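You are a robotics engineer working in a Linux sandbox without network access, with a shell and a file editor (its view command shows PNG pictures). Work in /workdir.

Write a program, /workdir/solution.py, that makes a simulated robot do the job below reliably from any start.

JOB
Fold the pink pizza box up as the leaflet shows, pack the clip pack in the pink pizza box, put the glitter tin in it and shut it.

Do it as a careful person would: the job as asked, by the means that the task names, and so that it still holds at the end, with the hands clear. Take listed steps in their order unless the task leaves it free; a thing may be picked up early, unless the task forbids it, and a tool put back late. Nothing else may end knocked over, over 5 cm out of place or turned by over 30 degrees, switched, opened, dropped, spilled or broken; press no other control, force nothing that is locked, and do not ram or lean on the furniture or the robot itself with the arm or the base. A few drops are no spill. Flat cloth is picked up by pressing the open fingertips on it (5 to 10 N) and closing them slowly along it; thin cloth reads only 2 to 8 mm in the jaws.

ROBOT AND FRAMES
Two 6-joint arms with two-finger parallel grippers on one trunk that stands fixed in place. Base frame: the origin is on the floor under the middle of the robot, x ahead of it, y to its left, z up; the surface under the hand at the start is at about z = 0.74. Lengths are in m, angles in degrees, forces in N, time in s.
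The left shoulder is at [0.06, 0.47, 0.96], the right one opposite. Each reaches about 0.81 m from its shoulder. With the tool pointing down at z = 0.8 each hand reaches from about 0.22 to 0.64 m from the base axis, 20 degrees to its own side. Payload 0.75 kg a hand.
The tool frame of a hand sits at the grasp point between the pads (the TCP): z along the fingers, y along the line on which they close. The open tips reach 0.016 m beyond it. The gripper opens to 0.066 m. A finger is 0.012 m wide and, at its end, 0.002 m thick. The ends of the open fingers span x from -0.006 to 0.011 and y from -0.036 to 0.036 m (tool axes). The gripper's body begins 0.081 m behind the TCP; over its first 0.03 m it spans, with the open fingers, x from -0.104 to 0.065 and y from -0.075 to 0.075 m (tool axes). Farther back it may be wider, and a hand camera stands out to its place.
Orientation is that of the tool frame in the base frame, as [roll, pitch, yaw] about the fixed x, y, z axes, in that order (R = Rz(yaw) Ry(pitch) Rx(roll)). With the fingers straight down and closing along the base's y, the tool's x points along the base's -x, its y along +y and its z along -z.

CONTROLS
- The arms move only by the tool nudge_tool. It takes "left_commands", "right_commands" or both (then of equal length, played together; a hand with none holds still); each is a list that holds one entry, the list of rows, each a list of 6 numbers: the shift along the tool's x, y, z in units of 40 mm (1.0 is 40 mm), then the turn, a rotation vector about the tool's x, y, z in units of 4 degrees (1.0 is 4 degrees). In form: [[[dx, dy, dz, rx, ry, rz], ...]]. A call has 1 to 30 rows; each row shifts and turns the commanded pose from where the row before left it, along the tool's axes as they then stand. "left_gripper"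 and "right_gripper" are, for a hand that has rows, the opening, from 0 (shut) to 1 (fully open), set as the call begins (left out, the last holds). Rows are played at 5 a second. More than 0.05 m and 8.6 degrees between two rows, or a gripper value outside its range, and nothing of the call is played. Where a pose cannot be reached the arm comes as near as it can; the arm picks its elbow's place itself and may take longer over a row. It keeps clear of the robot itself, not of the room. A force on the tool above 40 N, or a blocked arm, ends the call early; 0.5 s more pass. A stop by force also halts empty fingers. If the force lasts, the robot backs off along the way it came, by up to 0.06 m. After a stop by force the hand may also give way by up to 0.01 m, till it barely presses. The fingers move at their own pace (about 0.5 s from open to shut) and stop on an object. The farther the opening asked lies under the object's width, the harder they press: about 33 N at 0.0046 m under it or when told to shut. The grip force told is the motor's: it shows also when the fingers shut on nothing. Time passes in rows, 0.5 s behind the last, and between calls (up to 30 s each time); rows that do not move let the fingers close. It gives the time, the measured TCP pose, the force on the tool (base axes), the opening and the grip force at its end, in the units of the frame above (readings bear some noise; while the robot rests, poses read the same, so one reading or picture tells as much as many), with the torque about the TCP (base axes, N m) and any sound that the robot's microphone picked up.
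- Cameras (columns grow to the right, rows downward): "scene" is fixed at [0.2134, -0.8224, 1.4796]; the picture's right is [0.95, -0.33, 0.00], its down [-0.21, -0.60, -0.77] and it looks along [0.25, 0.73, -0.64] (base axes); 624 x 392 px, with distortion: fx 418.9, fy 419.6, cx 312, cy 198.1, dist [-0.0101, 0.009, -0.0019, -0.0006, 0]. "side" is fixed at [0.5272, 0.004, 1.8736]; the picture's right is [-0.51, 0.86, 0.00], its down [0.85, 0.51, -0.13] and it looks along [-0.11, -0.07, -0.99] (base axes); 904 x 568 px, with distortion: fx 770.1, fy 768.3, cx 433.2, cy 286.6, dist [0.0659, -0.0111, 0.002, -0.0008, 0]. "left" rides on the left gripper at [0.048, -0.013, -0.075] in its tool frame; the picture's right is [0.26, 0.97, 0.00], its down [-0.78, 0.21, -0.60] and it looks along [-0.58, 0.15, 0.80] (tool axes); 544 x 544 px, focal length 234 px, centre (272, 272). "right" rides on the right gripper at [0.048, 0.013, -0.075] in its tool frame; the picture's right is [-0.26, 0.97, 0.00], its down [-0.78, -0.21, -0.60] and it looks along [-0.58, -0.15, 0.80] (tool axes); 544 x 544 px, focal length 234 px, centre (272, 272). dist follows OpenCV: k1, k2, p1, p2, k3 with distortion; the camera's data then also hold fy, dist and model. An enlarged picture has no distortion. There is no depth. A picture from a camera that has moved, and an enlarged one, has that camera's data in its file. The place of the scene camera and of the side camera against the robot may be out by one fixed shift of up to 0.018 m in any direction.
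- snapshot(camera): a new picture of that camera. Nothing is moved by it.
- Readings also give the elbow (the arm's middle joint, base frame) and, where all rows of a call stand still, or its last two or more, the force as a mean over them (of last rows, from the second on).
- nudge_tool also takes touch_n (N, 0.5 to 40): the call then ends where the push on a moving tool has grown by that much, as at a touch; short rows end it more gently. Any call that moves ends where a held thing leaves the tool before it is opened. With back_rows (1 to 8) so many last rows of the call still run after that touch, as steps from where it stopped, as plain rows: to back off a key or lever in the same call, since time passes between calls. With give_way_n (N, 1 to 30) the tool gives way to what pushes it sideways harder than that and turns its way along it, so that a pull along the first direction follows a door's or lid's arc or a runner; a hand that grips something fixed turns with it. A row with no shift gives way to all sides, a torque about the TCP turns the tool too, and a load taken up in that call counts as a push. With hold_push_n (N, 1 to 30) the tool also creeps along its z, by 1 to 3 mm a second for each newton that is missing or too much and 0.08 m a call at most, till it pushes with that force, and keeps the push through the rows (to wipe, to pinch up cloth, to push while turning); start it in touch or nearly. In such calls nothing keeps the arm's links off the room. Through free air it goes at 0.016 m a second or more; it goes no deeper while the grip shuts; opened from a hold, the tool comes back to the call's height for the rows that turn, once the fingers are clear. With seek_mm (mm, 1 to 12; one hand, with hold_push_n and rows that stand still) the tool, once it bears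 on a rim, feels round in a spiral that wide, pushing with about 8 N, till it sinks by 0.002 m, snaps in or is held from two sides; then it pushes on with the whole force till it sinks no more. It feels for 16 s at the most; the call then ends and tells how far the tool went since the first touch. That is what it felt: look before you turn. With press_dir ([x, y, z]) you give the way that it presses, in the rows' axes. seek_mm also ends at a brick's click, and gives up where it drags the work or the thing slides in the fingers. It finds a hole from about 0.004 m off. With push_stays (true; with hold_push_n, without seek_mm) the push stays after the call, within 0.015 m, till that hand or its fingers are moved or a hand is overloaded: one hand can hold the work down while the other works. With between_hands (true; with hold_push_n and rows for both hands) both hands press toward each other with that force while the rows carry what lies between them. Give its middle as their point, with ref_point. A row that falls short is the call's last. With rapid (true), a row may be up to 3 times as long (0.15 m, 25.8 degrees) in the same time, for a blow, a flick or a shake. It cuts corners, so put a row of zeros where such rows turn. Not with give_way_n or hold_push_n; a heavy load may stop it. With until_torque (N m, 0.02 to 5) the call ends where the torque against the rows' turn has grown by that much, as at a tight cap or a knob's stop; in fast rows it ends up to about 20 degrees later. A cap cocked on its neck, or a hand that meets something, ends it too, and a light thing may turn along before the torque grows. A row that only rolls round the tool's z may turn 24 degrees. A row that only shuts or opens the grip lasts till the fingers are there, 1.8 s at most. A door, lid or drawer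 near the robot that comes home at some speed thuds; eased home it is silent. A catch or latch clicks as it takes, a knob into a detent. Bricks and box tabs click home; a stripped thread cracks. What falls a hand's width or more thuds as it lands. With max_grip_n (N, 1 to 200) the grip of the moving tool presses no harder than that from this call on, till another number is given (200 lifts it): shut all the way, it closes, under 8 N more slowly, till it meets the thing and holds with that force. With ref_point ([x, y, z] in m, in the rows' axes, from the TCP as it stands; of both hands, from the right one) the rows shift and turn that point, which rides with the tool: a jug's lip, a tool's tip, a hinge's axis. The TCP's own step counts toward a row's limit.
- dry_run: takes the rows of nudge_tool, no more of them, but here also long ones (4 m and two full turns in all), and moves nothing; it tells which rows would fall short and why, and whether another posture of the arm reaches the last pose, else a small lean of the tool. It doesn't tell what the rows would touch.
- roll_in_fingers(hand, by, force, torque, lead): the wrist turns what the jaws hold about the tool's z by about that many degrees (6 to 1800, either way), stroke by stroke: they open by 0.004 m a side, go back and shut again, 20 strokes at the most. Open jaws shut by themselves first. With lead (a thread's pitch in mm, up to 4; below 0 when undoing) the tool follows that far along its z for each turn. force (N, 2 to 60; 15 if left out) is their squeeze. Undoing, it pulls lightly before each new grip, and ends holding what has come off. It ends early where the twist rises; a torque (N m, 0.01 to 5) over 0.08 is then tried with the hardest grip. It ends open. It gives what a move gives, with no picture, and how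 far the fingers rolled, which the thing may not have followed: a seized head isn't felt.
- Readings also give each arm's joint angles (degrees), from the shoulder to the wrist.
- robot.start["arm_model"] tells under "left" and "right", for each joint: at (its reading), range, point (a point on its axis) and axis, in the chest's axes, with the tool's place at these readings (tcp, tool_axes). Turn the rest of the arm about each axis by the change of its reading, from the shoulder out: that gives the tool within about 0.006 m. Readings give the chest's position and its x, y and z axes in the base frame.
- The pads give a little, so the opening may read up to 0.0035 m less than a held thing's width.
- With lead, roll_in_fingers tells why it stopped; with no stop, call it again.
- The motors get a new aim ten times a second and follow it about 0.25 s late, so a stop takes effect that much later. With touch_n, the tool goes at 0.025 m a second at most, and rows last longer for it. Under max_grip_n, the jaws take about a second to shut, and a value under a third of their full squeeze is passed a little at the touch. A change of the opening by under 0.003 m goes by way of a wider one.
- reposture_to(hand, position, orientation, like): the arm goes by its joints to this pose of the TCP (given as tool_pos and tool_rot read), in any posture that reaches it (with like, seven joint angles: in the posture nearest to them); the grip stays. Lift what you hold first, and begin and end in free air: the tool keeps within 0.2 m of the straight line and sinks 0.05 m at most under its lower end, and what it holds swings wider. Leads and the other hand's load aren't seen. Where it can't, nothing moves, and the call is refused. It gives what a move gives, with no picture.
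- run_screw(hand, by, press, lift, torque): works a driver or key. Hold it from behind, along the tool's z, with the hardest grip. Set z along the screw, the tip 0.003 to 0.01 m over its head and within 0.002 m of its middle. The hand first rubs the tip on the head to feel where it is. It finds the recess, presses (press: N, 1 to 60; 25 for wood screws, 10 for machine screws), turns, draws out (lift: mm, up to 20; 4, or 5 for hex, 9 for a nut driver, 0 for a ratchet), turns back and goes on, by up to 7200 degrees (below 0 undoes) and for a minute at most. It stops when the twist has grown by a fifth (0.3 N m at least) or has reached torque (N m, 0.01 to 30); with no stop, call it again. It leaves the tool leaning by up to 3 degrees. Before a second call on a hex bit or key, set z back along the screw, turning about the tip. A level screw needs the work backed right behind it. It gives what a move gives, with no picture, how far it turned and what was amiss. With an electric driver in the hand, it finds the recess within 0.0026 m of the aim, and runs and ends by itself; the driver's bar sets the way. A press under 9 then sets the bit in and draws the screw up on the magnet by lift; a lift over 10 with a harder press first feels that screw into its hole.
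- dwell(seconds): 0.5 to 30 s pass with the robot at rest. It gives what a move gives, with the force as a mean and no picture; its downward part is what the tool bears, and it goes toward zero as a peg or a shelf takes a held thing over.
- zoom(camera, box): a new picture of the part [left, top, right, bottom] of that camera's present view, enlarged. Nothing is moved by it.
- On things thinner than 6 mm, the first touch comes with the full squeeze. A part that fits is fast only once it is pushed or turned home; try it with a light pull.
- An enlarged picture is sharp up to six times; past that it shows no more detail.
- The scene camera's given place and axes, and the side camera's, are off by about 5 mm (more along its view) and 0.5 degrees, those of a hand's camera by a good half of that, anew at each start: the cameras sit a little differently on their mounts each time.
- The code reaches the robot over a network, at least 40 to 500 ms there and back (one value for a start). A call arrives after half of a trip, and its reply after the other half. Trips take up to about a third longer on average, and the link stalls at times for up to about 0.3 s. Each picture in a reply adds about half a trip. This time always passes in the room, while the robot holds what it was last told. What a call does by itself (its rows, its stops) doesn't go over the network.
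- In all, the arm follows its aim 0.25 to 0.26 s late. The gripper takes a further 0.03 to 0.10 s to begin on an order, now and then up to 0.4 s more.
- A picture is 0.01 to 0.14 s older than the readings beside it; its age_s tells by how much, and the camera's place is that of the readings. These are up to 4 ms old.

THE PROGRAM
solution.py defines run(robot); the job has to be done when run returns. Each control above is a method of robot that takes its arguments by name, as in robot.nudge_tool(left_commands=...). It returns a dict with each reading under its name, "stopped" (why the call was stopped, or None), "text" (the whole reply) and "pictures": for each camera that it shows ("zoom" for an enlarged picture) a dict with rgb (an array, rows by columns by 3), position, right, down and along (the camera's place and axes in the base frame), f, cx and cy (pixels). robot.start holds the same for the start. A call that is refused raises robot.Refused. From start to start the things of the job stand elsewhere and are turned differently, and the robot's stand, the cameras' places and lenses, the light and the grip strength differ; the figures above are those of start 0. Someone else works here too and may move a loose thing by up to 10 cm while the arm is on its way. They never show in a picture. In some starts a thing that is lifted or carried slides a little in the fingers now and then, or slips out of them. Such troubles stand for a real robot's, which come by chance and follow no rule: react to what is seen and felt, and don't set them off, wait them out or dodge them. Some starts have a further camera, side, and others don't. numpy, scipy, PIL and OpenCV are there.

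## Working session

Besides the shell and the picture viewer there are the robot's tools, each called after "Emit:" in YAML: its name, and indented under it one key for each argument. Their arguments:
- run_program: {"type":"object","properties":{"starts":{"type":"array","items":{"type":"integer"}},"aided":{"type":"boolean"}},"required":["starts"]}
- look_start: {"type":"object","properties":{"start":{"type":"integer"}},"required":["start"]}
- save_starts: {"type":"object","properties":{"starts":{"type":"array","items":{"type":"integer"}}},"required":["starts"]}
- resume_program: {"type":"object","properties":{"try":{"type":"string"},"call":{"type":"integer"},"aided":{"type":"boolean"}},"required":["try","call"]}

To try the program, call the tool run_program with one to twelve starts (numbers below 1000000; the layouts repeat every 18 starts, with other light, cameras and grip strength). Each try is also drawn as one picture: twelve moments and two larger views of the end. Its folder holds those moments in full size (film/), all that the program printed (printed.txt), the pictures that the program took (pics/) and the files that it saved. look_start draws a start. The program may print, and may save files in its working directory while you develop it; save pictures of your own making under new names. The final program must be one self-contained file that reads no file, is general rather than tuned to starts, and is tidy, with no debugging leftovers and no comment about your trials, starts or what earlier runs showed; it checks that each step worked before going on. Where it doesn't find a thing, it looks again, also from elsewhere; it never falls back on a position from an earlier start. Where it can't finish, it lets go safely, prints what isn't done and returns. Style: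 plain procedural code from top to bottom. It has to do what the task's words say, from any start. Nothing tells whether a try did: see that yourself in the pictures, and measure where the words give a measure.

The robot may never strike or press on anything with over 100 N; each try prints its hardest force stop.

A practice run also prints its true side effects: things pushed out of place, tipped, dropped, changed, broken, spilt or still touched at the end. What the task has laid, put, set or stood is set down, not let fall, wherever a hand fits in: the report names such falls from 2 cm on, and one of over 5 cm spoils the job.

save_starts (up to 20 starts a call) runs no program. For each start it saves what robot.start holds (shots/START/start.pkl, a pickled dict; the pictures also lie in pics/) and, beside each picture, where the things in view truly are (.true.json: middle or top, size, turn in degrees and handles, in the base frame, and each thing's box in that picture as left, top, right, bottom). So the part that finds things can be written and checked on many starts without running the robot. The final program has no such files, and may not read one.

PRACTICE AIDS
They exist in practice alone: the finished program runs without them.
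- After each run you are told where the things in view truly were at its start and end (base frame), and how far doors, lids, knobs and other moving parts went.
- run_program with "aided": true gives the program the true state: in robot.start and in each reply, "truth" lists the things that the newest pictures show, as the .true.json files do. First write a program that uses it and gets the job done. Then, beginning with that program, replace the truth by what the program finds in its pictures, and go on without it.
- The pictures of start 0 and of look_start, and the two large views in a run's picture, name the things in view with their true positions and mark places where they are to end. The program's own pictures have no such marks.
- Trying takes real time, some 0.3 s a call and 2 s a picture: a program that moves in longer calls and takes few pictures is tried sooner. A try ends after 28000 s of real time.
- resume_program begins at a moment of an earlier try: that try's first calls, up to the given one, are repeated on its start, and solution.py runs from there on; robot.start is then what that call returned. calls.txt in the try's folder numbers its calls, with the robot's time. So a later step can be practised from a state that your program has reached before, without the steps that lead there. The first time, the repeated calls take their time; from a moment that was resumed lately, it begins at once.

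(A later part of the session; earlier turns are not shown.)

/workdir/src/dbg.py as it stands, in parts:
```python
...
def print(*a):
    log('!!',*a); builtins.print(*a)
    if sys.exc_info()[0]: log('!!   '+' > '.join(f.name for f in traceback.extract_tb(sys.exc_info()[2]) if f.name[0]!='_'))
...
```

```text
truly, parts that move: pink pizza box right side turns from 90 (shut) to 0 (open) degrees: 0 at the start, 0 to 159.9 on the way, 91.3 at the end; pink pizza box front wall turns from 90 (shut) to 0 (open) degrees: -0 at the start, -0.4 to 90.6 on the way, 89.5 at the end; pink pizza box left side turns from 90 (shut) to 0 (open) degrees: 0 at the start, 0 to 147.7 on the way, 89.7 at the end; pink pizza box inner wall turns from 90 (shut) to 0 (open) degrees: 0 at the start, 0 to 109.9 on the way, 97.3 at the end; pink pizza box back wall turns from 90 (shut) to 0 (open) degrees: -0 at the start, -0.4 to 90.6 on the way, 89.9 at the end; pink pizza box wall top turns from 90 (shut) to 0 (open) degrees: -0 at the start, -0.5 to 98 on the way, 81.7 at the end; pink pizza box right front ear turns from 90 (shut) to 0 (open) degrees: -0 at the start, -74.6 to 171.4 on the way, 89.6 at the end; pink pizza box left front ear turns from 90 (shut) to 0 (open) degrees: -0 at the start, -25.5 to 167.9 on the way, 89.6 at the end
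The box is folded, packed and shut.

start 303: the program ran to its end; ended at 881 s after 576 calls; force stops 3, the hardest at 48 N; side effects: none; picture: runs/044_start303/film.png
truly, at the start (base frame, m): pink pizza box middle [0.416, -0.098, 0.741], turned 167.0 degrees; clip pack middle [0.368, 0.289, 0.754], turned 97.0 degrees; pink pizza box inside top [0.416, -0.1, 0.743], turned 167.0 degrees; glitter tin middle [0.492, 0.296, 0.754], turned 83.0 degrees; pink pizza box right side middle [0.293, -0.07, 0.741], turned to 0.0 degrees (shut 90.0, open 0.0); pink pizza box right front ear middle [0.323, 0.059, 0.741], turned to -0.0 degrees (shut 90.0, open 0.0); pink pizza box front wall middle [0.446, 0.029, 0.741], turned to -0.0 degrees (shut 90.0, open 0.0); pink pizza box wall top middle [0.452, 0.057, 0.741], turned to -0.0 degrees (shut 90.0, open 0.0); pink pizza box right back ear middle [0.264, -0.198, 0.741], turned to 0.0 degrees (shut 90.0, open 0.0); pink pizza box inner wall middle [0.458, 0.083, 0.741], turned to 0.0 degrees (shut 90.0, open 0.0); pink pizza box back wall middle [0.387, -0.226, 0.741], turned to -0.0 degrees (shut 90.0, open 0.0); goods tray middle [0.423, 0.292, 0.745], turned 93.0 degrees; pink pizza box left side middle [0.539, -0.127, 0.741], turned to 0.0 degrees (shut 90.0, open 0.0); pink pizza box left front ear middle [0.569, 0.002, 0.741], turned to -0.0 degrees (shut 90.0, open 0.0); pink pizza box left back ear middle [0.51, -0.254, 0.741], turned to 0.0 degrees (shut 90.0, open 0.0); pink pizza box right lid wing middle [0.245, -0.326, 0.741], turned to 0.0 degrees (shut 90.0, open 0.0)
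truly, at the end (base frame, m): pink pizza box middle [0.391, -0.094, 0.741], turned -177.0 degrees; clip pack middle [0.347, -0.079, 0.753], turned -177.0 degrees; glitter tin middle [0.428, -0.06, 0.753], turned 161.0 degrees; goods tray middle [0.423, 0.292, 0.745], turned 93.0 degrees; pink pizza box wall top middle [0.386, 0.009, 0.791], turned to 81.9 degrees (shut 90.0, open 0.0); pink pizza box right front ear middle [0.314, 0.005, 0.766], turned to 89.6 degrees (shut 90.0, open 0.0); pink pizza box front wall middle [0.386, 0.012, 0.766], turned to 89.5 degrees (shut 90.0, open 0.0); pink pizza box inner wall middle [0.386, 0.005, 0.767], turned to 97.2 degrees (shut 90.0, open 0.0); pink pizza box right back ear middle [0.322, -0.201, 0.766], turned to 89.9 degrees (shut 90.0, open 0.0); pink pizza box lid flap middle [0.387, 0.002, 0.764], turned to 88.9 degrees (shut 90.0, open 0.0); pink pizza box back wall middle [0.396, -0.201, 0.766], turned to 90.4 degrees (shut 90.0, open 0.0); pink pizza box left front ear middle [0.459, 0.012, 0.766], turned to 89.6 degrees (shut 90.0, open 0.0); pink pizza box left back ear middle [0.47, -0.194, 0.766], turned to 90.0 degrees (shut 90.0, open 0.0); pink pizza box lid middle [0.391, -0.099, 0.787], turned to 91.4 degrees (shut 90.0, open 0.0); pink pizza box right side middle [0.29, -0.099, 0.766], turned to 90.2 degrees (shut 90.0, open 0.0); pink pizza box right lid wing middle [0.295, -0.101, 0.768], turned to 93.0 degrees (shut 90.0, open 0.0)
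truly, parts that move: pink pizza box right side turns from 90 (shut) to 0 (open) degrees: 0 at the start, 0 to 160.9 on the way, 90.2 at the end; pink pizza box right front ear turns from 90 (shut) to 0 (open) degrees: -0 at the start, -78.3 to 172 on the way, 89.6 at the end; pink pizza box front wall turns from 90 (shut) to 0 (open) degrees: -0 at the start, -0.6 to 90.6 on the way, 89.5 at the end; pink pizza box wall top turns from 90 (shut) to 0 (open) degrees: -0 at the start, -0.3 to 97.5 on the way, 81.9 at the end; pink pizza box right back ear turns from 90 (shut) to 0 (open) degrees: 0 at the start, -78.3 to 170.9 on the way, 89.9 at the end; pink pizza box inner wall turns from 90 (shut) to 0 (open) degrees: 0 at the start, 0 to 108.7 on the way, 97.2 at the end; pink pizza box back wall turns from 90 (shut) to 0 (open) degrees: -0 at the start, -0.4 to 90.6 on the way, 90.4 at the end; pink pizza box left side turns from 90 (shut) to 0 (open) degrees: 0 at the start, 0 to 150.2 on the way, 89.4 at the end
The box is folded, packed and shut.

start 304: the program ran to its end; ended at 907 s after 558 calls; force stops 7, the hardest at 45 N; side effects: none; picture: runs/044_start304/film.png
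truly, at the start (base frame, m): pink pizza box middle [0.259, -0.037, 0.741], turned 179.0 degrees; clip pack middle [0.476, 0.237, 0.754], turned -119.0 degrees; pink pizza box inside top [0.259, -0.039, 0.743], turned 179.0 degrees; glitter tin middle [0.372, 0.306, 0.754], turned -133.0 degrees; pink pizza box left side middle [0.385, -0.04, 0.741], turned to 0.0 degrees (shut 90.0, open 0.0); pink pizza box left back ear middle [0.383, -0.17, 0.741], turned to 0.0 degrees (shut 90.0, open 0.0); pink pizza box back wall middle [0.257, -0.169, 0.741], turned to -0.0 degrees (shut 90.0, open 0.0); pink pizza box left front ear middle [0.387, 0.093, 0.741], turned to -0.0 degrees (shut 90.0, open 0.0); pink pizza box front wall middle [0.261, 0.094, 0.741], turned to -0.0 degrees (shut 90.0, open 0.0); pink pizza box wall top middle [0.262, 0.122, 0.741], turned to -0.0 degrees (shut 90.0, open 0.0); goods tray middle [0.43, 0.267, 0.745], turned -123.0 degrees; pink pizza box inner wall middle [0.262, 0.149, 0.741], turned to 0.0 degrees (shut 90.0, open 0.0); pink pizza box left lid wing middle [0.371, -0.3, 0.741], turned to 0.0 degrees (shut 90.0, open 0.0); pink pizza box lid middle [0.255, -0.295, 0.741], turned to 0.0 degrees (shut 90.0, open 0.0); box leaflet middle [0.695, -0.137, 0.873], turned -84.0 degrees; pink pizza box lid flap middle [0.252, -0.416, 0.741], turned to 0.0 degrees (shut 90.0, open 0.0)
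truly, at the end (base frame, m): pink pizza box middle [0.398, -0.089, 0.741], turned -177.0 degrees; clip pack middle [0.357, -0.08, 0.753], turned 3.0 degrees; pink pizza box inside top [0.398, -0.091, 0.743], turned -177.0 degrees; glitter tin middle [0.439, -0.05, 0.753], turned -55.0 degrees; goods tray middle [0.43, 0.267, 0.745], turned -123.0 degrees; pink pizza box wall top middle [0.393, 0.014, 0.791], turned to 84.8 degrees (shut 90.0, open 0.0); pink pizza box front wall middle [0.393, 0.018, 0.766], turned to 89.4 degrees (shut 90.0, open 0.0); pink pizza box inner wall middle [0.393, 0.011, 0.767], turned to 94.3 degrees (shut 90.0, open 0.0); pink pizza box lid flap middle [0.393, 0.007, 0.764], turned to 88.5 degrees (shut 90.0, open 0.0); pink pizza box back wall middle [0.403, -0.195, 0.766], turned to 90.1 degrees (shut 90.0, open 0.0); pink pizza box left front ear middle [0.465, 0.018, 0.766], turned to 89.6 degrees (shut 90.0, open 0.0); pink pizza box left back ear middle [0.477, -0.189, 0.766], turned to 89.7 degrees (shut 90.0, open 0.0); pink pizza box lid middle [0.398, -0.094, 0.787], turned to 91.8 degrees (shut 90.0, open 0.0); pink pizza box right side middle [0.297, -0.094, 0.766], turned to 91.2 degrees (shut 90.0, open 0.0); pink pizza box right lid wing middle [0.303, -0.096, 0.768], turned to 95.4 degrees (shut 90.0, open 0.0); pink pizza box left lid wing middle [0.495, -0.087, 0.768], turned to 91.2 degrees (shut 90.0, open 0.0)
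truly, parts that move: pink pizza box left side turns from 90 (shut) to 0 (open) degrees: 0 at the start, 0 to 149.6 on the way, 89.9 at the end; pink pizza box left back ear turns from 90 (shut) to 0 (open) degrees: 0 at the start, -31 to 168.7 on the way, 89.7 at the end; pink pizza box back wall turns from 90 (shut) to 0 (open) degrees: -0 at the start, -0.5 to 90.6 on the way, 90.1 at the end; pink pizza box left front ear turns from 90 (shut) to 0 (open) degrees: -0 at the start, -30.4 to 172 on the way, 89.6 at the end; pink pizza box front wall turns from 90 (shut) to 0 (open) degrees: -0 at the start, -0.9 to 90.6 on the way, 89.4 at the end; pink pizza box wall top turns from 90 (shut) to 0 (open) degrees: -0 at the start, -0.5 to 98.6 on the way, 84.8 at the end; pink pizza box inner wall turns from 90 (shut) to 0 (open) degrees: 0 at the start, 0 to 109.8 on the way, 94.3 at the end; pink pizza box left lid wing turns from 90 (shut) to 0 (open) degrees: 0 at the start, 0 to 167.4 on the way, 91.2 at the end
The box is folded, packed and shut.

start 305: the program ran to its end; ended at 799 s after 539 calls; force stops 3, the hardest at 45 N; side effects: none; picture: runs/044_start305/film.png
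truly, at the start (base frame, m): pink pizza box middle [0.391, -0.077, 0.741], turned 179.0 degrees; clip pack middle [0.44, 0.299, 0.754], turned -63.0 degrees; pink pizza box inside top [0.391, -0.079, 0.743], turned 179.0 degrees; glitter tin middle [0.325, 0.251, 0.754], turned -77.0 degrees; goods tray middle [0.39, 0.278, 0.745], turned -67.0 degrees; pink pizza box inner wall middle [0.392, 0.109, 0.741], turned to 0.0 degrees (shut 90.0, open 0.0); pink pizza box wall top middle [0.392, 0.082, 0.741], turned to -0.0 degrees (shut 90.0, open 0.0); pink pizza box front wall middle [0.392, 0.054, 0.741], turned to -0.0 degrees (shut 90.0, open 0.0); pink pizza box right front ear middle [0.266, 0.056, 0.741], turned to -0.0 degrees (shut 90.0, open 0.0); pink pizza box right side middle [0.265, -0.076, 0.741], turned to 0.0 degrees (shut 90.0, open 0.0); pink pizza box left front ear middle [0.518, 0.054, 0.741], turned to -0.0 degrees (shut 90.0, open 0.0); pink pizza box right back ear middle [0.264, -0.207, 0.741], turned to 0.0 degrees (shut 90.0, open 0.0); pink pizza box back wall middle [0.39, -0.208, 0.741], turned to -0.0 degrees (shut 90.0, open 0.0); pink pizza box left side middle [0.517, -0.078, 0.741], turned to 0.0 degrees (shut 90.0, open 0.0); pink pizza box right lid wing middle [0.272, -0.337, 0.741], turned to 0.0 degrees (shut 90.0, open 0.0); pink pizza box left back ear middle [0.516, -0.209, 0.741], turned to 0.0 degrees (shut 90.0, open 0.0)
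truly, at the end (base frame, m): pink pizza box middle [0.394, -0.096, 0.741], turned -179.0 degrees; clip pack middle [0.35, -0.084, 0.753], turned -179.0 degrees; pink pizza box inside top [0.394, -0.097, 0.743], turned -179.0 degrees; glitter tin middle [0.434, -0.06, 0.753], turned -1.0 degrees; goods tray middle [0.39, 0.277, 0.745], turned -67.0 degrees; pink pizza box wall top middle [0.392, 0.008, 0.791], turned to 81.5 degrees (shut 90.0, open 0.0); pink pizza box right front ear middle [0.32, 0.006, 0.766], turned to 89.6 degrees (shut 90.0, open 0.0); pink pizza box front wall middle [0.392, 0.011, 0.766], turned to 89.5 degrees (shut 90.0, open 0.0); pink pizza box inner wall middle [0.392, 0.004, 0.767], turned to 97.5 degrees (shut 90.0, open 0.0); pink pizza box right back ear middle [0.322, -0.2, 0.766], turned to 89.7 degrees (shut 90.0, open 0.0); pink pizza box lid flap middle [0.392, 0.001, 0.764], turned to 88.7 degrees (shut 90.0, open 0.0); pink pizza box back wall middle [0.396, -0.202, 0.766], turned to 90.1 degrees (shut 90.0, open 0.0); pink pizza box left front ear middle [0.464, 0.009, 0.766], turned to 89.6 degrees (shut 90.0, open 0.0); pink pizza box left back ear middle [0.47, -0.197, 0.766], turned to 89.7 degrees (shut 90.0, open 0.0); pink pizza box lid middle [0.394, -0.1, 0.788], turned to 91.6 degrees (shut 90.0, open 0.0); pink pizza box right side middle [0.292, -0.098, 0.766], turned to 89.5 degrees (shut 90.0, open 0.0)
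truly, parts that move: pink pizza box inner wall turns from 90 (shut) to 0 (open) degrees: 0 at the start, 0 to 108.2 on the way, 97.5 at the end; pink pizza box wall top turns from 90 (shut) to 0 (open) degrees: -0 at the start, -0.5 to 98.1 on the way, 81.5 at the end; pink pizza box front wall turns from 90 (shut) to 0 (open) degrees: -0 at the start, -0.1 to 90.6 on the way, 89.5 at the end; pink pizza box right front ear turns from 90 (shut) to 0 (open) degrees: -0 at the start, -39.6 to 171.9 on the way, 89.6 at the end; pink pizza box right side turns from 90 (shut) to 0 (open) degrees: 0 at the start, 0 to 150.5 on the way, 89.5 at the end; pink pizza box left front ear turns from 90 (shut) to 0 (open) degrees: -0 at the start, -34.4 to 165.2 on the way, 89.6 at the end; pink pizza box right back ear turns from 90 (shut) to 0 (open) degrees: 0 at the start, -39.8 to 172 on the way, 89.7 at the end; pink pizza box back wall turns from 90 (shut) to 0 (open) degrees: -0 at the start, -0.3 to 90.6 on the way, 90.1 at the end
The box is folded, packed and shut.

start 306: the program ran to its end; ended at 949 s after 543 calls; force stops 4, the hardest at 45 N; side effects: none; picture: runs/044_start306/film.png
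truly, at the start (base frame, m): pink pizza box middle [0.438, -0.091, 0.741], turned -156.0 degrees; clip pack middle [0.485, 0.324, 0.754], turned -71.0 degrees; pink pizza box inside top [0.439, -0.092, 0.743], turned -156.0 degrees; glitter tin middle [0.364, 0.292, 0.754], turned -85.0 degrees; pink pizza box inner wall middle [0.362, 0.079, 0.741], turned to 0.0 degrees (shut 90.0, open 0.0); pink pizza box right side middle [0.323, -0.142, 0.741], turned to 0.0 degrees (shut 90.0, open 0.0); pink pizza box right front ear middle [0.269, -0.021, 0.741], turned to -0.0 degrees (shut 90.0, open 0.0); pink pizza box wall top middle [0.373, 0.054, 0.741], turned to -0.0 degrees (shut 90.0, open 0.0); pink pizza box front wall middle [0.384, 0.029, 0.741], turned to -0.0 degrees (shut 90.0, open 0.0); goods tray middle [0.431, 0.31, 0.745], turned -75.0 degrees; pink pizza box left front ear middle [0.499, 0.082, 0.741], turned to -0.0 degrees (shut 90.0, open 0.0); pink pizza box right back ear middle [0.376, -0.262, 0.741], turned to 0.0 degrees (shut 90.0, open 0.0); pink pizza box back wall middle [0.492, -0.211, 0.741], turned to -0.0 degrees (shut 90.0, open 0.0); pink pizza box left side middle [0.553, -0.039, 0.741], turned to 0.0 degrees (shut 90.0, open 0.0); pink pizza box left back ear middle [0.606, -0.159, 0.741], turned to 0.0 degrees (shut 90.0, open 0.0); pink pizza box right lid wing middle [0.438, -0.376, 0.741], turned to 0.0 degrees (shut 90.0, open 0.0)
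truly, at the end (base frame, m): pink pizza box middle [0.394, -0.092, 0.741], turned -177.0 degrees; clip pack middle [0.351, -0.076, 0.753], turned 3.0 degrees; pink pizza box inside top [0.394, -0.094, 0.743], turned -177.0 degrees; glitter tin middle [0.435, -0.057, 0.753], turned -7.0 degrees; goods tray middle [0.431, 0.31, 0.745], turned -75.0 degrees; pink pizza box wall top middle [0.389, 0.011, 0.791], turned to 82.2 degrees (shut 90.0, open 0.0); pink pizza box right front ear middle [0.316, 0.008, 0.766], turned to 89.6 degrees (shut 90.0, open 0.0); pink pizza box front wall middle [0.388, 0.014, 0.766], turned to 89.5 degrees (shut 90.0, open 0.0); pink pizza box inner wall middle [0.389, 0.007, 0.767], turned to 96.9 degrees (shut 90.0, open 0.0); pink pizza box lid flap middle [0.389, 0.004, 0.769], turned to 88.7 degrees (shut 90.0, open 0.0); pink pizza box right back ear middle [0.324, -0.199, 0.766], turned to 90.4 degrees (shut 90.0, open 0.0); pink pizza box back wall middle [0.399, -0.199, 0.766], turned to 89.1 degrees (shut 90.0, open 0.0); pink pizza box left front ear middle [0.461, 0.015, 0.766], turned to 89.6 degrees (shut 90.0, open 0.0); pink pizza box left back ear middle [0.473, -0.192, 0.766], turned to 89.5 degrees (shut 90.0, open 0.0); pink pizza box lid middle [0.394, -0.098, 0.79], turned to 91.3 degrees (shut 90.0, open 0.0); pink pizza box right lid wing middle [0.297, -0.099, 0.77], turned to 91.8 degrees (shut 90.0, open 0.0)
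truly, parts that move: pink pizza box inner wall turns from 90 (shut) to 0 (open) degrees: 0 at the start, 0 to 110.1 on the way, 96.9 at the end; pink pizza box right side turns from 90 (shut) to 0 (open) degrees: 0 at the start, 0 to 149 on the way, 89.5 at the end; pink pizza box right front ear turns from 90 (shut) to 0 (open) degrees: -0 at the start, -40 to 172 on the way, 89.6 at the end; pink pizza box wall top turns from 90 (shut) to 0 (open) degrees: -0 at the start, -0.4 to 97.7 on the way, 82.2 at the end; pink pizza box front wall turns from 90 (shut) to 0 (open) degrees: -0 at the start, -0.8 to 90.6 on the way, 89.5 at the end; pink pizza box left front ear turns from 90 (shut) to 0 (open) degrees: -0 at the start, -30.2 to 165.8 on the way, 89.6 at the end; pink pizza box right back ear turns from 90 (shut) to 0 (open) degrees: 0 at the start, -40 to 172 on the way, 90.4 at the end; pink pizza box back wall turns from 90 (shut) to 0 (open) degrees: -0 at the start, -0.5 to 90.7 on the way, 89.1 at the end
The box is folded, packed and shut.

start 307: the program ran to its end; ended at 906 s after 567 calls; force stops 1, the hardest at 41 N; side effects: none; picture: runs/044_start307/film.png
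truly, at the start (base frame, m): pink pizza box middle [0.286, -0.103, 0.741], turned 168.0 degrees; clip pack middle [0.366, 0.236, 0.754], turned 136.0 degrees; pink pizza box inside top [0.286, -0.105, 0.743], turned 168.0 degrees; glitter tin middle [0.459, 0.32, 0.754], turned 122.0 degrees; pink pizza box front wall middle [0.313, 0.025, 0.741], turned to -0.0 degrees (shut 90.0, open 0.0); pink pizza box right side middle [0.163, -0.077, 0.741], turned to 0.0 degrees (shut 90.0, open 0.0); pink pizza box wall top middle [0.319, 0.053, 0.741], turned to -0.0 degrees (shut 90.0, open 0.0); pink pizza box left side middle [0.41, -0.129, 0.741], turned to 0.0 degrees (shut 90.0, open 0.0); pink pizza box right front ear middle [0.19, 0.052, 0.741], turned to -0.0 degrees (shut 90.0, open 0.0); pink pizza box inner wall middle [0.325, 0.079, 0.741], turned to 0.0 degrees (shut 90.0, open 0.0); pink pizza box back wall middle [0.259, -0.232, 0.741], turned to -0.0 degrees (shut 90.0, open 0.0); pink pizza box left front ear middle [0.437, 0.0, 0.741], turned to -0.0 degrees (shut 90.0, open 0.0); pink pizza box right back ear middle [0.136, -0.205, 0.741], turned to 0.0 degrees (shut 90.0, open 0.0); goods tray middle [0.406, 0.273, 0.745], turned 132.0 degrees; pink pizza box left back ear middle [0.383, -0.257, 0.741], turned to 0.0 degrees (shut 90.0, open 0.0); pink pizza box lid middle [0.233, -0.355, 0.741], turned to 0.0 degrees (shut 90.0, open 0.0)
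truly, at the end (base frame, m): pink pizza box middle [0.402, -0.098, 0.741], turned -177.0 degrees; clip pack middle [0.358, -0.082, 0.753], turned -177.0 degrees; glitter tin middle [0.442, -0.059, 0.753], turned -160.0 degrees; goods tray middle [0.406, 0.273, 0.745], turned 132.0 degrees; pink pizza box wall top middle [0.397, 0.006, 0.791], turned to 83.0 degrees (shut 90.0, open 0.0); pink pizza box right front ear middle [0.325, 0.002, 0.766], turned to 89.6 degrees (shut 90.0, open 0.0); pink pizza box front wall middle [0.397, 0.009, 0.766], turned to 89.5 degrees (shut 90.0, open 0.0); pink pizza box inner wall middle [0.397, 0.002, 0.767], turned to 96.1 degrees (shut 90.0, open 0.0); pink pizza box lid flap middle [0.397, -0.001, 0.764], turned to 88.8 degrees (shut 90.0, open 0.0); pink pizza box back wall middle [0.407, -0.204, 0.766], turned to 90.2 degrees (shut 90.0, open 0.0); pink pizza box left front ear middle [0.469, 0.009, 0.766], turned to 89.6 degrees (shut 90.0, open 0.0); pink pizza box lid middle [0.402, -0.102, 0.787], turned to 91.5 degrees (shut 90.0, open 0.0); pink pizza box right lid wing middle [0.306, -0.104, 0.768], turned to 92.0 degrees (shut 90.0, open 0.0); pink pizza box right side middle [0.301, -0.103, 0.766], turned to 90.5 degrees (shut 90.0, open 0.0); pink pizza box left lid wing middle [0.497, -0.095, 0.768], turned to 94.3 degrees (shut 90.0, open 0.0); pink pizza box left side middle [0.503, -0.093, 0.766], turned to 90.0 degrees (shut 90.0, open 0.0)
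truly, parts that move: pink pizza box front wall turns from 90 (shut) to 0 (open) degrees: -0 at the start, -0.8 to 90.7 on the way, 89.5 at the end; pink pizza box right side turns from 90 (shut) to 0 (open) degrees: 0 at the start, 0 to 150.5 on the way, 90.5 at the end; pink pizza box wall top turns from 90 (shut) to 0 (open) degrees: -0 at the start, -0.5 to 98.3 on the way, 83 at the end; pink pizza box left side turns from 90 (shut) to 0 (open) degrees: 0 at the start, 0 to 147.7 on the way, 90 at the end; pink pizza box right front ear turns from 90 (shut) to 0 (open) degrees: -0 at the start, -35.8 to 172 on the way, 89.6 at the end; pink pizza box inner wall turns from 90 (shut) to 0 (open) degrees: 0 at the start, 0 to 108.4 on the way, 96.1 at the end; pink pizza box back wall turns from 90 (shut) to 0 (open) degrees: -0 at the start, -0.3 to 90.5 on the way, 90.2 at the end; pink pizza box left front ear turns from 90 (shut) to 0 (open) degrees: -0 at the start, -27.2 to 167.3 on the way, 89.6 at the end
The box is folded, packed and shut.

start 308: the program ran to its end; ended at 773 s after 512 calls; force stops 2, the hardest at 44 N; side effects: none; picture: runs/044_start308/film.png
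truly, at the start (base frame, m): pink pizza box middle [0.368, -0.097, 0.741], turned 177.0 degrees; clip pack middle [0.38, 0.23, 0.754], turned -146.0 degrees; pink pizza box inside top [0.368, -0.099, 0.743], turned 177.0 degrees; glitter tin middle [0.318, 0.338, 0.754], turned -160.0 degrees; pink pizza box right side middle [0.242, -0.091, 0.741], turned to 0.0 degrees (shut 90.0, open 0.0); pink pizza box back wall middle [0.362, -0.228, 0.741], turned to -0.0 degrees (shut 90.0, open 0.0); pink pizza box front wall middle [0.374, 0.034, 0.741], turned to -0.0 degrees (shut 90.0, open 0.0); pink pizza box right back ear middle [0.236, -0.222, 0.741], turned to 0.0 degrees (shut 90.0, open 0.0); pink pizza box left side middle [0.494, -0.103, 0.741], turned to 0.0 degrees (shut 90.0, open 0.0); pink pizza box wall top middle [0.375, 0.062, 0.741], turned to -0.0 degrees (shut 90.0, open 0.0); pink pizza box right front ear middle [0.248, 0.041, 0.741], turned to -0.0 degrees (shut 90.0, open 0.0); pink pizza box inner wall middle [0.377, 0.089, 0.741], turned to 0.0 degrees (shut 90.0, open 0.0); pink pizza box left back ear middle [0.488, -0.234, 0.741], turned to 0.0 degrees (shut 90.0, open 0.0); goods tray middle [0.353, 0.278, 0.745], turned -150.0 degrees; pink pizza box left front ear middle [0.5, 0.029, 0.741], turned to -0.0 degrees (shut 90.0, open 0.0); pink pizza box lid middle [0.356, -0.354, 0.741], turned to 0.0 degrees (shut 90.0, open 0.0)
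truly, at the end (base frame, m): pink pizza box middle [0.394, -0.087, 0.741], turned -179.0 degrees; clip pack middle [0.351, -0.074, 0.753], turned -179.0 degrees; pink pizza box inside top [0.394, -0.088, 0.743], turned -179.0 degrees; glitter tin middle [0.439, -0.051, 0.753], turned -84.0 degrees; goods tray middle [0.353, 0.278, 0.745], turned -150.0 degrees; pink pizza box wall top middle [0.391, 0.017, 0.791], turned to 82.4 degrees (shut 90.0, open 0.0); pink pizza box right front ear middle [0.319, 0.015, 0.766], turned to 89.6 degrees (shut 90.0, open 0.0); pink pizza box front wall middle [0.391, 0.02, 0.766], turned to 89.5 degrees (shut 90.0, open 0.0); pink pizza box inner wall middle [0.391, 0.013, 0.767], turned to 96.7 degrees (shut 90.0, open 0.0); pink pizza box lid flap middle [0.391, 0.01, 0.764], turned to 88.6 degrees (shut 90.0, open 0.0); pink pizza box right back ear middle [0.323, -0.192, 0.766], turned to 89.7 degrees (shut 90.0, open 0.0); pink pizza box back wall middle [0.397, -0.193, 0.766], turned to 90.1 degrees (shut 90.0, open 0.0); pink pizza box left front ear middle [0.463, 0.019, 0.766], turned to 89.6 degrees (shut 90.0, open 0.0); pink pizza box left back ear middle [0.47, -0.188, 0.766], turned to 89.7 degrees (shut 90.0, open 0.0); pink pizza box lid middle [0.394, -0.092, 0.787], turned to 91.7 degrees (shut 90.0, open 0.0); pink pizza box right side middle [0.293, -0.089, 0.766], turned to 90.4 degrees (shut 90.0, open 0.0)
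truly, parts that move: pink pizza box right side turns from 90 (shut) to 0 (open) degrees: 0 at the start, 0 to 152 on the way, 90.4 at the end; pink pizza box back wall turns from 90 (shut) to 0 (open) degrees: -0 at the start, -0.3 to 90.6 on the way, 90.1 at the end; pink pizza box front wall turns from 90 (shut) to 0 (open) degrees: -0 at the start, -0.5 to 90.6 on the way, 89.5 at the end; pink pizza box right back ear turns from 90 (shut) to 0 (open) degrees: 0 at the start, -41.2 to 172 on the way, 89.7 at the end; pink pizza box left side turns from 90 (shut) to 0 (open) degrees: 0 at the start, 0 to 149.3 on the way, 90.2 at the end; pink pizza box wall top turns from 90 (shut) to 0 (open) degrees: -0 at the start, -0.4 to 97.8 on the way, 82.4 at the end; pink pizza box right front ear turns from 90 (shut) to 0 (open) degrees: -0 at the start, -40.7 to 171.7 on the way, 89.6 at the end; pink pizza box inner wall turns from 90 (shut) to 0 (open) degrees: 0 at the start, 0 to 110.1 on the way, 96.7 at the end
The box is folded, packed and shut.

start 309: the program ran to its end; ended at 902 s after 513 calls; force stops 1, the hardest at 40 N; side effects: none; picture: runs/044_start309/film.png
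truly, at the start (base frame, m): pink pizza box middle [0.468, -0.133, 0.741], turned 177.0 degrees; clip pack middle [0.53, 0.217, 0.754], turned 76.0 degrees; pink pizza box inside top [0.468, -0.135, 0.743], turned 177.0 degrees; glitter tin middle [0.649, 0.178, 0.754], turned 62.0 degrees; pink pizza box right side middle [0.342, -0.126, 0.741], turned to 0.0 degrees (shut 90.0, open 0.0); pink pizza box right back ear middle [0.335, -0.257, 0.741], turned to 0.0 degrees (shut 90.0, open 0.0); pink pizza box right front ear middle [0.35, 0.006, 0.741], turned to -0.0 degrees (shut 90.0, open 0.0); pink pizza box back wall middle [0.46, -0.264, 0.741], turned to -0.0 degrees (shut 90.0, open 0.0); pink pizza box front wall middle [0.475, -0.002, 0.741], turned to -0.0 degrees (shut 90.0, open 0.0); pink pizza box wall top middle [0.477, 0.026, 0.741], turned to -0.0 degrees (shut 90.0, open 0.0); pink pizza box right lid wing middle [0.337, -0.387, 0.741], turned to 0.0 degrees (shut 90.0, open 0.0); pink pizza box inner wall middle [0.479, 0.053, 0.741], turned to 0.0 degrees (shut 90.0, open 0.0); pink pizza box left side middle [0.594, -0.141, 0.741], turned to 0.0 degrees (shut 90.0, open 0.0); pink pizza box lid middle [0.453, -0.39, 0.741], turned to 0.0 degrees (shut 90.0, open 0.0); pink pizza box left back ear middle [0.586, -0.271, 0.741], turned to 0.0 degrees (shut 90.0, open 0.0); pink pizza box left front ear middle [0.601, -0.008, 0.741], turned to -0.0 degrees (shut 90.0, open 0.0)
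truly, at the end (base frame, m): pink pizza box middle [0.4, -0.09, 0.741], turned -178.0 degrees; clip pack middle [0.355, -0.075, 0.753], turned 2.0 degrees; pink pizza box inside top [0.4, -0.092, 0.743], turned -178.0 degrees; glitter tin middle [0.44, -0.059, 0.753], turned 49.0 degrees; pink pizza box wall top middle [0.395, 0.013, 0.791], turned to 81.1 degrees (shut 90.0, open 0.0); pink pizza box right front ear middle [0.323, 0.01, 0.766], turned to 89.6 degrees (shut 90.0, open 0.0); pink pizza box front wall middle [0.395, 0.016, 0.766], turned to 89.5 degrees (shut 90.0, open 0.0); pink pizza box inner wall middle [0.396, 0.009, 0.767], turned to 98.0 degrees (shut 90.0, open 0.0); pink pizza box lid flap middle [0.396, 0.006, 0.765], turned to 88.4 degrees (shut 90.0, open 0.0); pink pizza box right back ear middle [0.33, -0.197, 0.766], turned to 90.1 degrees (shut 90.0, open 0.0); pink pizza box back wall middle [0.404, -0.197, 0.766], turned to 89.8 degrees (shut 90.0, open 0.0); pink pizza box left front ear middle [0.468, 0.016, 0.766], turned to 89.6 degrees (shut 90.0, open 0.0); pink pizza box left back ear middle [0.478, -0.191, 0.766], turned to 89.6 degrees (shut 90.0, open 0.0); goods tray middle [0.582, 0.2, 0.745], turned 72.0 degrees; pink pizza box lid middle [0.4, -0.096, 0.788], turned to 91.8 degrees (shut 90.0, open 0.0); pink pizza box right side middle [0.298, -0.095, 0.766], turned to 89.7 degrees (shut 90.0, open 0.0)
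truly, parts that move: pink pizza box right side turns from 90 (shut) to 0 (open) degrees: 0 at the start, 0 to 160.4 on the way, 89.7 at the end; pink pizza box right back ear turns from 90 (shut) to 0 (open) degrees: 0 at the start, -76.4 to 172 on the way, 90.1 at the end; pink pizza box right front ear turns from 90 (shut) to 0 (open) degrees: -0 at the start, -76.4 to 171 on the way, 89.6 at the end; pink pizza box back wall turns from 90 (shut) to 0 (open) degrees: -0 at the start, -0.3 to 90.6 on the way, 89.8 at the end; pink pizza box front wall turns from 90 (shut) to 0 (open) degrees: -0 at the start, -0.4 to 90.6 on the way, 89.5 at the end; pink pizza box wall top turns from 90 (shut) to 0 (open) degrees: -0 at the start, -0.4 to 97.5 on the way, 81.1 at the end; pink pizza box right lid wing turns from 90 (shut) to 0 (open) degrees: 0 at the start, 0 to 164.1 on the way, 91.9 at the end; pink pizza box inner wall turns from 90 (shut) to 0 (open) degrees: 0 at the start, 0 to 108.6 on the way, 98 at the end
The box is folded, packed and shut.

start 310: the program ran to its end; ended at 884 s after 503 calls; force stops 3, the hardest at 42 N; side effects: none; picture: runs/044_start310/film.png
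truly, at the start (base frame, m): pink pizza box middle [0.376, -0.162, 0.741], turned -160.0 degrees; clip pack middle [0.384, 0.262, 0.754], turned -2.0 degrees; pink pizza box inside top [0.376, -0.164, 0.743], turned -160.0 degrees; glitter tin middle [0.372, 0.138, 0.754], turned -16.0 degrees; pink pizza box left side middle [0.494, -0.119, 0.741], turned to 0.0 degrees (shut 90.0, open 0.0); pink pizza box back wall middle [0.42, -0.286, 0.741], turned to -0.0 degrees (shut 90.0, open 0.0); pink pizza box right side middle [0.257, -0.206, 0.741], turned to 0.0 degrees (shut 90.0, open 0.0); pink pizza box front wall middle [0.331, -0.039, 0.741], turned to -0.0 degrees (shut 90.0, open 0.0); pink pizza box wall top middle [0.321, -0.013, 0.741], turned to -0.0 degrees (shut 90.0, open 0.0); pink pizza box left back ear middle [0.539, -0.242, 0.741], turned to 0.0 degrees (shut 90.0, open 0.0); pink pizza box right back ear middle [0.302, -0.328, 0.741], turned to 0.0 degrees (shut 90.0, open 0.0); pink pizza box left front ear middle [0.449, 0.005, 0.741], turned to -0.0 degrees (shut 90.0, open 0.0); pink pizza box right front ear middle [0.212, -0.081, 0.741], turned to -0.0 degrees (shut 90.0, open 0.0); pink pizza box inner wall middle [0.312, 0.013, 0.741], turned to 0.0 degrees (shut 90.0, open 0.0); goods tray middle [0.379, 0.208, 0.745], turned -6.0 degrees; pink pizza box lid middle [0.464, -0.404, 0.741], turned to 0.0 degrees (shut 90.0, open 0.0)
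truly, at the end (base frame, m): pink pizza box middle [0.393, -0.093, 0.741], turned -179.0 degrees; clip pack middle [0.352, -0.052, 0.753], turned -178.0 degrees; pink pizza box inside top [0.393, -0.095, 0.743], turned -179.0 degrees; glitter tin middle [0.372, 0.138, 0.754], turned -16.0 degrees; pink pizza box lid flap middle [0.401, -0.431, 0.857], turned to 75.2 degrees (shut 90.0, open 0.0); pink pizza box right lid wing middle [0.302, -0.337, 0.818], turned to 90.5 degrees (shut 90.0, open 0.0); pink pizza box lid middle [0.399, -0.339, 0.799], turned to -1.8 degrees (shut 90.0, open 0.0); goods tray middle [0.379, 0.208, 0.745], turned -6.0 degrees; pink pizza box left lid wing middle [0.496, -0.333, 0.818], turned to 88.3 degrees (shut 90.0, open 0.0); pink pizza box wall top middle [0.391, 0.01, 0.791], turned to 81.0 degrees (shut 90.0, open 0.0); pink pizza box right front ear middle [0.319, 0.008, 0.766], turned to 89.6 degrees (shut 90.0, open 0.0); pink pizza box front wall middle [0.391, 0.013, 0.766], turned to 89.5 degrees (shut 90.0, open 0.0); pink pizza box inner wall middle [0.391, 0.006, 0.767], turned to 98.1 degrees (shut 90.0, open 0.0); pink pizza box right back ear middle [0.322, -0.199, 0.766], turned to 87.9 degrees (shut 90.0, open 0.0); pink pizza box back wall middle [0.396, -0.223, 0.751], turned to 23.8 degrees (shut 90.0, open 0.0); pink pizza box left front ear middle [0.464, 0.012, 0.767], turned to 89.6 degrees (shut 90.0, open 0.0)
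truly, parts that move: pink pizza box left side turns from 90 (shut) to 0 (open) degrees: 0 at the start, 0 to 147 on the way, 88.9 at the end; pink pizza box back wall turns from 90 (shut) to 0 (open) degrees: -0 at the start, -0.5 to 90.5 on the way, 23.8 at the end; pink pizza box right side turns from 90 (shut) to 0 (open) degrees: 0 at the start, 0 to 154.9 on the way, 89.7 at the end; pink pizza box front wall turns from 90 (shut) to 0 (open) degrees: -0 at the start, -0.3 to 90.7 on the way, 89.5 at the end; pink pizza box wall top turns from 90 (shut) to 0 (open) degrees: -0 at the start, -0.4 to 98.7 on the way, 81 at the end; pink pizza box left back ear turns from 90 (shut) to 0 (open) degrees: 0 at the start, -26 to 170.6 on the way, 88 at the end; pink pizza box right back ear turns from 90 (shut) to 0 (open) degrees: 0 at the start, -56.2 to 170.1 on the way, 87.9 at the end; pink pizza box left front ear turns from 90 (shut) to 0 (open) degrees: -0 at the start, -25.7 to 166.5 on the way, 89.6 at the end
Setback at packing the clip pack: the clip pack does not lie well inside the box.
Setback at packing the clip pack: the clip pack is not found.
Setback at packing the clip pack: the clip pack is not found.
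Setback at packing the clip pack: the clip pack is not found.
Not done: packing the clip pack; putting in the glitter tin; shutting the lid.

start 311: the program ran to its end; ended at 885 s after 502 calls; force stops 2, the hardest at 40 N; side effects: none; picture: runs/044_start311/film.png
truly, at the start (base frame, m): pink pizza box middle [0.357, -0.105, 0.741], turned -175.0 degrees; clip pack middle [0.447, 0.214, 0.754], turned 115.0 degrees; pink pizza box inside top [0.357, -0.106, 0.743], turned -175.0 degrees; glitter tin middle [0.564, 0.258, 0.754], turned 101.0 degrees; pink pizza box right side middle [0.231, -0.116, 0.741], turned to 0.0 degrees (shut 90.0, open 0.0); pink pizza box front wall middle [0.345, 0.026, 0.741], turned to -0.0 degrees (shut 90.0, open 0.0); pink pizza box wall top middle [0.342, 0.054, 0.741], turned to -0.0 degrees (shut 90.0, open 0.0); pink pizza box left side middle [0.482, -0.093, 0.741], turned to 0.0 degrees (shut 90.0, open 0.0); pink pizza box back wall middle [0.369, -0.235, 0.741], turned to -0.0 degrees (shut 90.0, open 0.0); pink pizza box right front ear middle [0.219, 0.016, 0.741], turned to -0.0 degrees (shut 90.0, open 0.0); pink pizza box inner wall middle [0.339, 0.081, 0.741], turned to 0.0 degrees (shut 90.0, open 0.0); pink pizza box left front ear middle [0.47, 0.039, 0.741], turned to -0.0 degrees (shut 90.0, open 0.0); pink pizza box right back ear middle [0.244, -0.246, 0.741], turned to 0.0 degrees (shut 90.0, open 0.0); pink pizza box left back ear middle [0.494, -0.223, 0.741], turned to 0.0 degrees (shut 90.0, open 0.0); pink pizza box lid middle [0.381, -0.361, 0.741], turned to 0.0 degrees (shut 90.0, open 0.0); pink pizza box right lid wing middle [0.265, -0.375, 0.741], turned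 to 0.0 degrees (shut 90.0, open 0.0)
truly, at the end (base frame, m): pink pizza box middle [0.394, -0.091, 0.741], turned -178.0 degrees; clip pack middle [0.348, -0.079, 0.753], turned -179.0 degrees; glitter tin middle [0.43, -0.057, 0.753], turned 132.0 degrees; pink pizza box wall top middle [0.39, 0.012, 0.791], turned to 82.1 degrees (shut 90.0, open 0.0); pink pizza box right front ear middle [0.318, 0.01, 0.765], turned to 89.6 degrees (shut 90.0, open 0.0); pink pizza box front wall middle [0.39, 0.016, 0.766], turned to 89.5 degrees (shut 90.0, open 0.0); goods tray middle [0.499, 0.234, 0.745], turned 111.0 degrees; pink pizza box inner wall middle [0.39, 0.009, 0.767], turned to 97.0 degrees (shut 90.0, open 0.0); pink pizza box lid flap middle [0.39, 0.005, 0.764], turned to 88.5 degrees (shut 90.0, open 0.0); pink pizza box right back ear middle [0.324, -0.197, 0.765], turned to 89.7 degrees (shut 90.0, open 0.0); pink pizza box back wall middle [0.398, -0.198, 0.766], turned to 90.1 degrees (shut 90.0, open 0.0); pink pizza box left front ear middle [0.462, 0.015, 0.766], turned to 89.6 degrees (shut 90.0, open 0.0); pink pizza box left back ear middle [0.471, -0.192, 0.766], turned to 89.7 degrees (shut 90.0, open 0.0); pink pizza box lid middle [0.394, -0.096, 0.787], turned to 91.7 degrees (shut 90.0, open 0.0); pink pizza box right side middle [0.293, -0.095, 0.766], turned to 91.1 degrees (shut 90.0, open 0.0); pink pizza box right lid wing middle [0.297, -0.097, 0.768], turned to 90.4 degrees (shut 90.0, open 0.0)
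truly, parts that move: pink pizza box right side turns from 90 (shut) to 0 (open) degrees: 0 at the start, 0 to 159.6 on the way, 91.1 at the end; pink pizza box front wall turns from 90 (shut) to 0 (open) degrees: -0 at the start, -0.1 to 90.6 on the way, 89.5 at the end; pink pizza box wall top turns from 90 (shut) to 0 (open) degrees: -0 at the start, -0.4 to 98.3 on the way, 82.1 at the end; pink pizza box left side turns from 90 (shut) to 0 (open) degrees: 0 at the start, 0 to 147.8 on the way, 90.4 at the end; pink pizza box back wall turns from 90 (shut) to 0 (open) degrees: -0 at the start, -0.3 to 90.6 on the way, 90.1 at the end; pink pizza box right front ear turns from 90 (shut) to 0 (open) degrees: -0 at the start, -73.6 to 172 on the way, 89.6 at the end; pink pizza box inner wall turns from 90 (shut) to 0 (open) degrees: 0 at the start, 0 to 108.4 on the way, 97 at the end; pink pizza box left front ear turns from 90 (shut) to 0 (open) degrees: -0 at the start, -27.8 to 166.9 on the way, 89.6 at the end
The box is folded, packed and shut.
```

View /workdir/runs/044_start310/film.png

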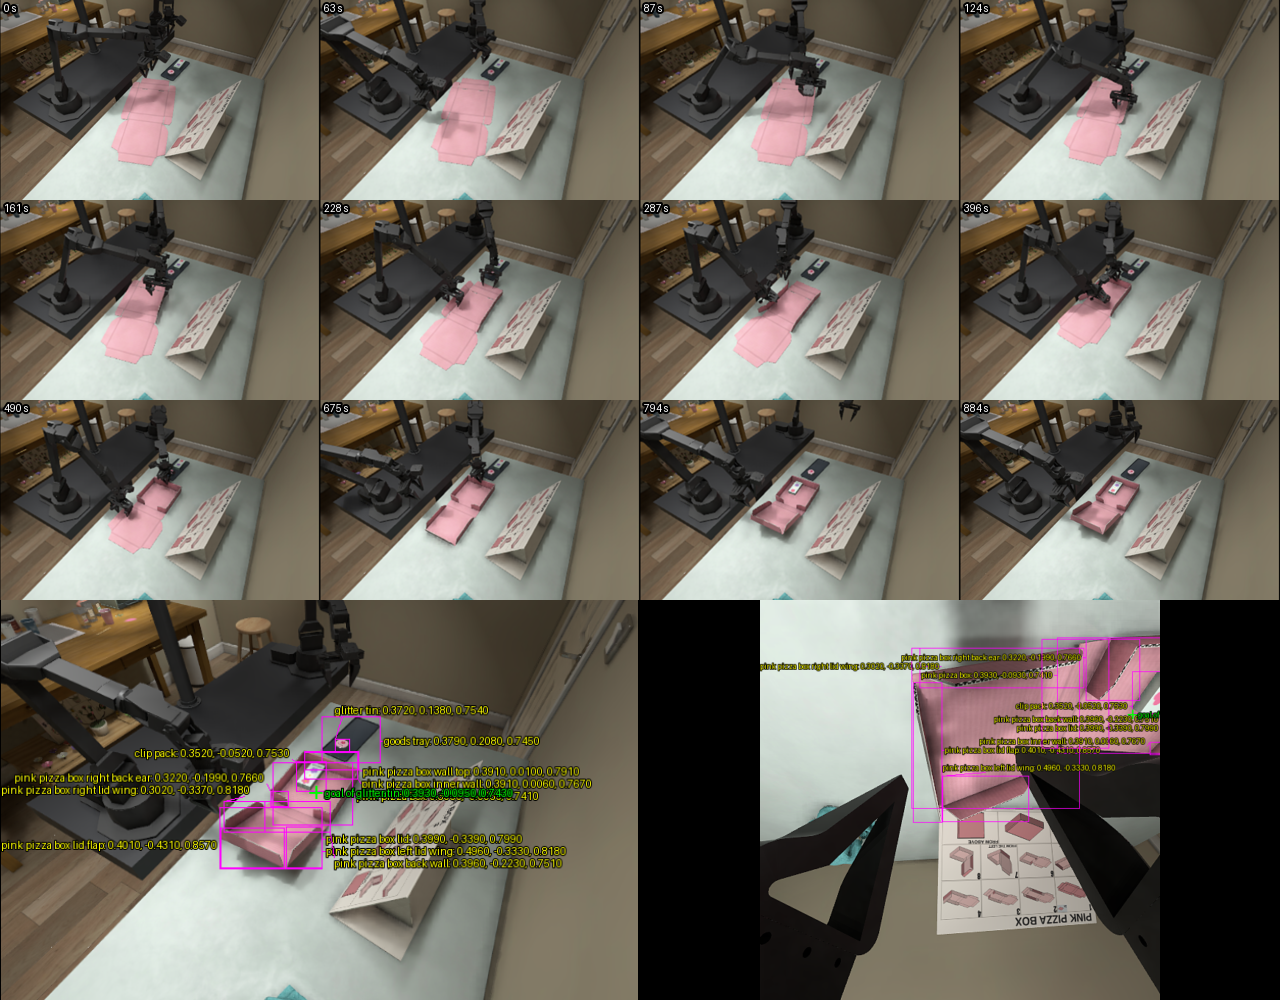

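```bash
cd /workdir; ls runs/044_start310; ls runs/044_start310/pics | tail -50; tail -90 runs/044_start310/calls.txt | cut -c1-220
```

```text
calls.txt
film
film.png
pics
printed.txt
solution.py
485_left.json
485_left.png
487_left.json
487_left.png
489_left.json
489_left.png
499_left.json
499_left.png
505_left.json
505_left.png
507_left.json
507_left.png
509_left.json
509_left.png
511_left.json
511_left.png
513_left.json
513_left.png
515_left.json
515_left.png
518_left.json
518_left.png
522_left.json
522_left.png
524_left.json
524_left.png
526_left.json
526_left.png
528_left.json
528_left.png
530_left.json
530_left.png
532_left.json
532_left.png
535_left.json
535_left.png
539_left.json
539_left.png
541_left.json
541_left.png
543_left.json
543_left.png
545_left.json
545_left.png
547_left.json
547_left.png
549_left.json
549_left.png
551_left.json
551_left.png
414 675.1 s snapshot
415 677.1 s nudge_tool
416 678.0 s nudge_tool
417 679.5 s reposture_to
418 679.8 s snapshot
419 682.3 s reposture_to
420 685.1 s nudge_tool
421 687.7 s nudge_tool
422 690.2 s nudge_tool
423 691.2 s nudge_tool
424 696.0 s nudge_tool
425 697.6 s nudge_tool
426 701.6 s nudge_tool
427 702.5 s nudge_tool
428 704.6 s reposture_to
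429 706.1 s nudge_tool
430 706.3 s snapshot
431 709.0 s nudge_tool
432 710.1 s nudge_tool
433 711.3 s nudge_tool
434 712.4 s nudge_tool
435 713.7 s nudge_tool
436 716.2 s reposture_to
437 717.6 s nudge_tool
438 717.9 s snapshot
439 720.4 s reposture_to
440 720.6 s snapshot
441 728.6 s reposture_to
442 728.8 s snapshot
443 733.1 s nudge_tool
444 735.3 s nudge_tool
445 736.9 s nudge_tool
446 742.5 s nudge_tool
447 744.5 s nudge_tool
448 746.5 s nudge_tool
449 747.6 s nudge_tool
450 749.0 s nudge_tool
451 749.2 s snapshot
452 752.9 s nudge_tool
453 755.4 s reposture_to
454 756.6 s nudge_tool
455 757.9 s reposture_to
456 759.2 s reposture_to
457 759.4 s snapshot
458 761.9 s reposture_to
459 762.1 s snapshot
460 767.9 s reposture_to
461 768.1 s snapshot
462 773.9 s reposture_to
463 774.1 s snapshot
464 780.1 s reposture_to
465 780.4 s snapshot
466 786.8 s reposture_to
467 787.0 s snapshot
468 793.5 s reposture_to
469 793.7 s snapshot
470 800.1 s reposture_to
471 801.2 s reposture_to
472 802.5 s reposture_to
473 802.8 s snapshot
474 805.4 s reposture_to
475 805.6 s snapshot
476 811.6 s reposture_to
477 811.8 s snapshot
478 817.4 s reposture_to
479 817.6 s snapshot
480 823.5 s reposture_to
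481 823.7 s snapshot
482 829.6 s reposture_to
483 829.9 s snapshot
484 836.1 s reposture_to
485 836.4 s snapshot
486 842.5 s reposture_to
487 843.5 s reposture_to
488 844.9 s reposture_to
489 845.1 s snapshot
490 847.6 s reposture_to
491 847.8 s snapshot
492 853.0 s reposture_to
493 853.3 s snapshot
494 858.3 s reposture_to
495 858.5 s snapshot
496 864.3 s reposture_to
497 864.5 s snapshot
498 870.4 s reposture_to
499 870.6 s snapshot
500 876.6 s reposture_to
501 876.8 s snapshot
502 882.4 s reposture_to
503 883.4 s reposture_to
```

```bash
cd /workdir && ls runs/044_start310/pics/*.png | tail -28 | head -10 && python3 - <<'E'
import glob,cv2,numpy as np
f=sorted(glob.glob('runs/044_start310/pics/*.png'))
f=[x for x in f if 470<=int(x.split('/')[-1][:3])<=506]
print(f)
im=[cv2.imread(x) for x in f][-6:]
cv2.imwrite('view/a.png',np.vstack([np.hstack(im[:3]),np.hstack(im[3:6])]))
E
```

```text
runs/044_start310/pics/460_right.png
runs/044_start310/pics/464_right.png
runs/044_start310/pics/476_right.png
runs/044_start310/pics/485_left.png
runs/044_start310/pics/487_left.png
runs/044_start310/pics/489_left.png
runs/044_start310/pics/499_left.png
runs/044_start310/pics/505_left.png
runs/044_start310/pics/507_left.png
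runs/044_start310/pics/509_left.png
['runs/044_start310/pics/476_right.png', 'runs/044_start310/pics/485_left.png', 'runs/044_start310/pics/487_left.png', 'runs/044_start310/pics/489_left.png', 'runs/044_start310/pics/499_left.png', 'runs/044_start310/pics/505_left.png']
```

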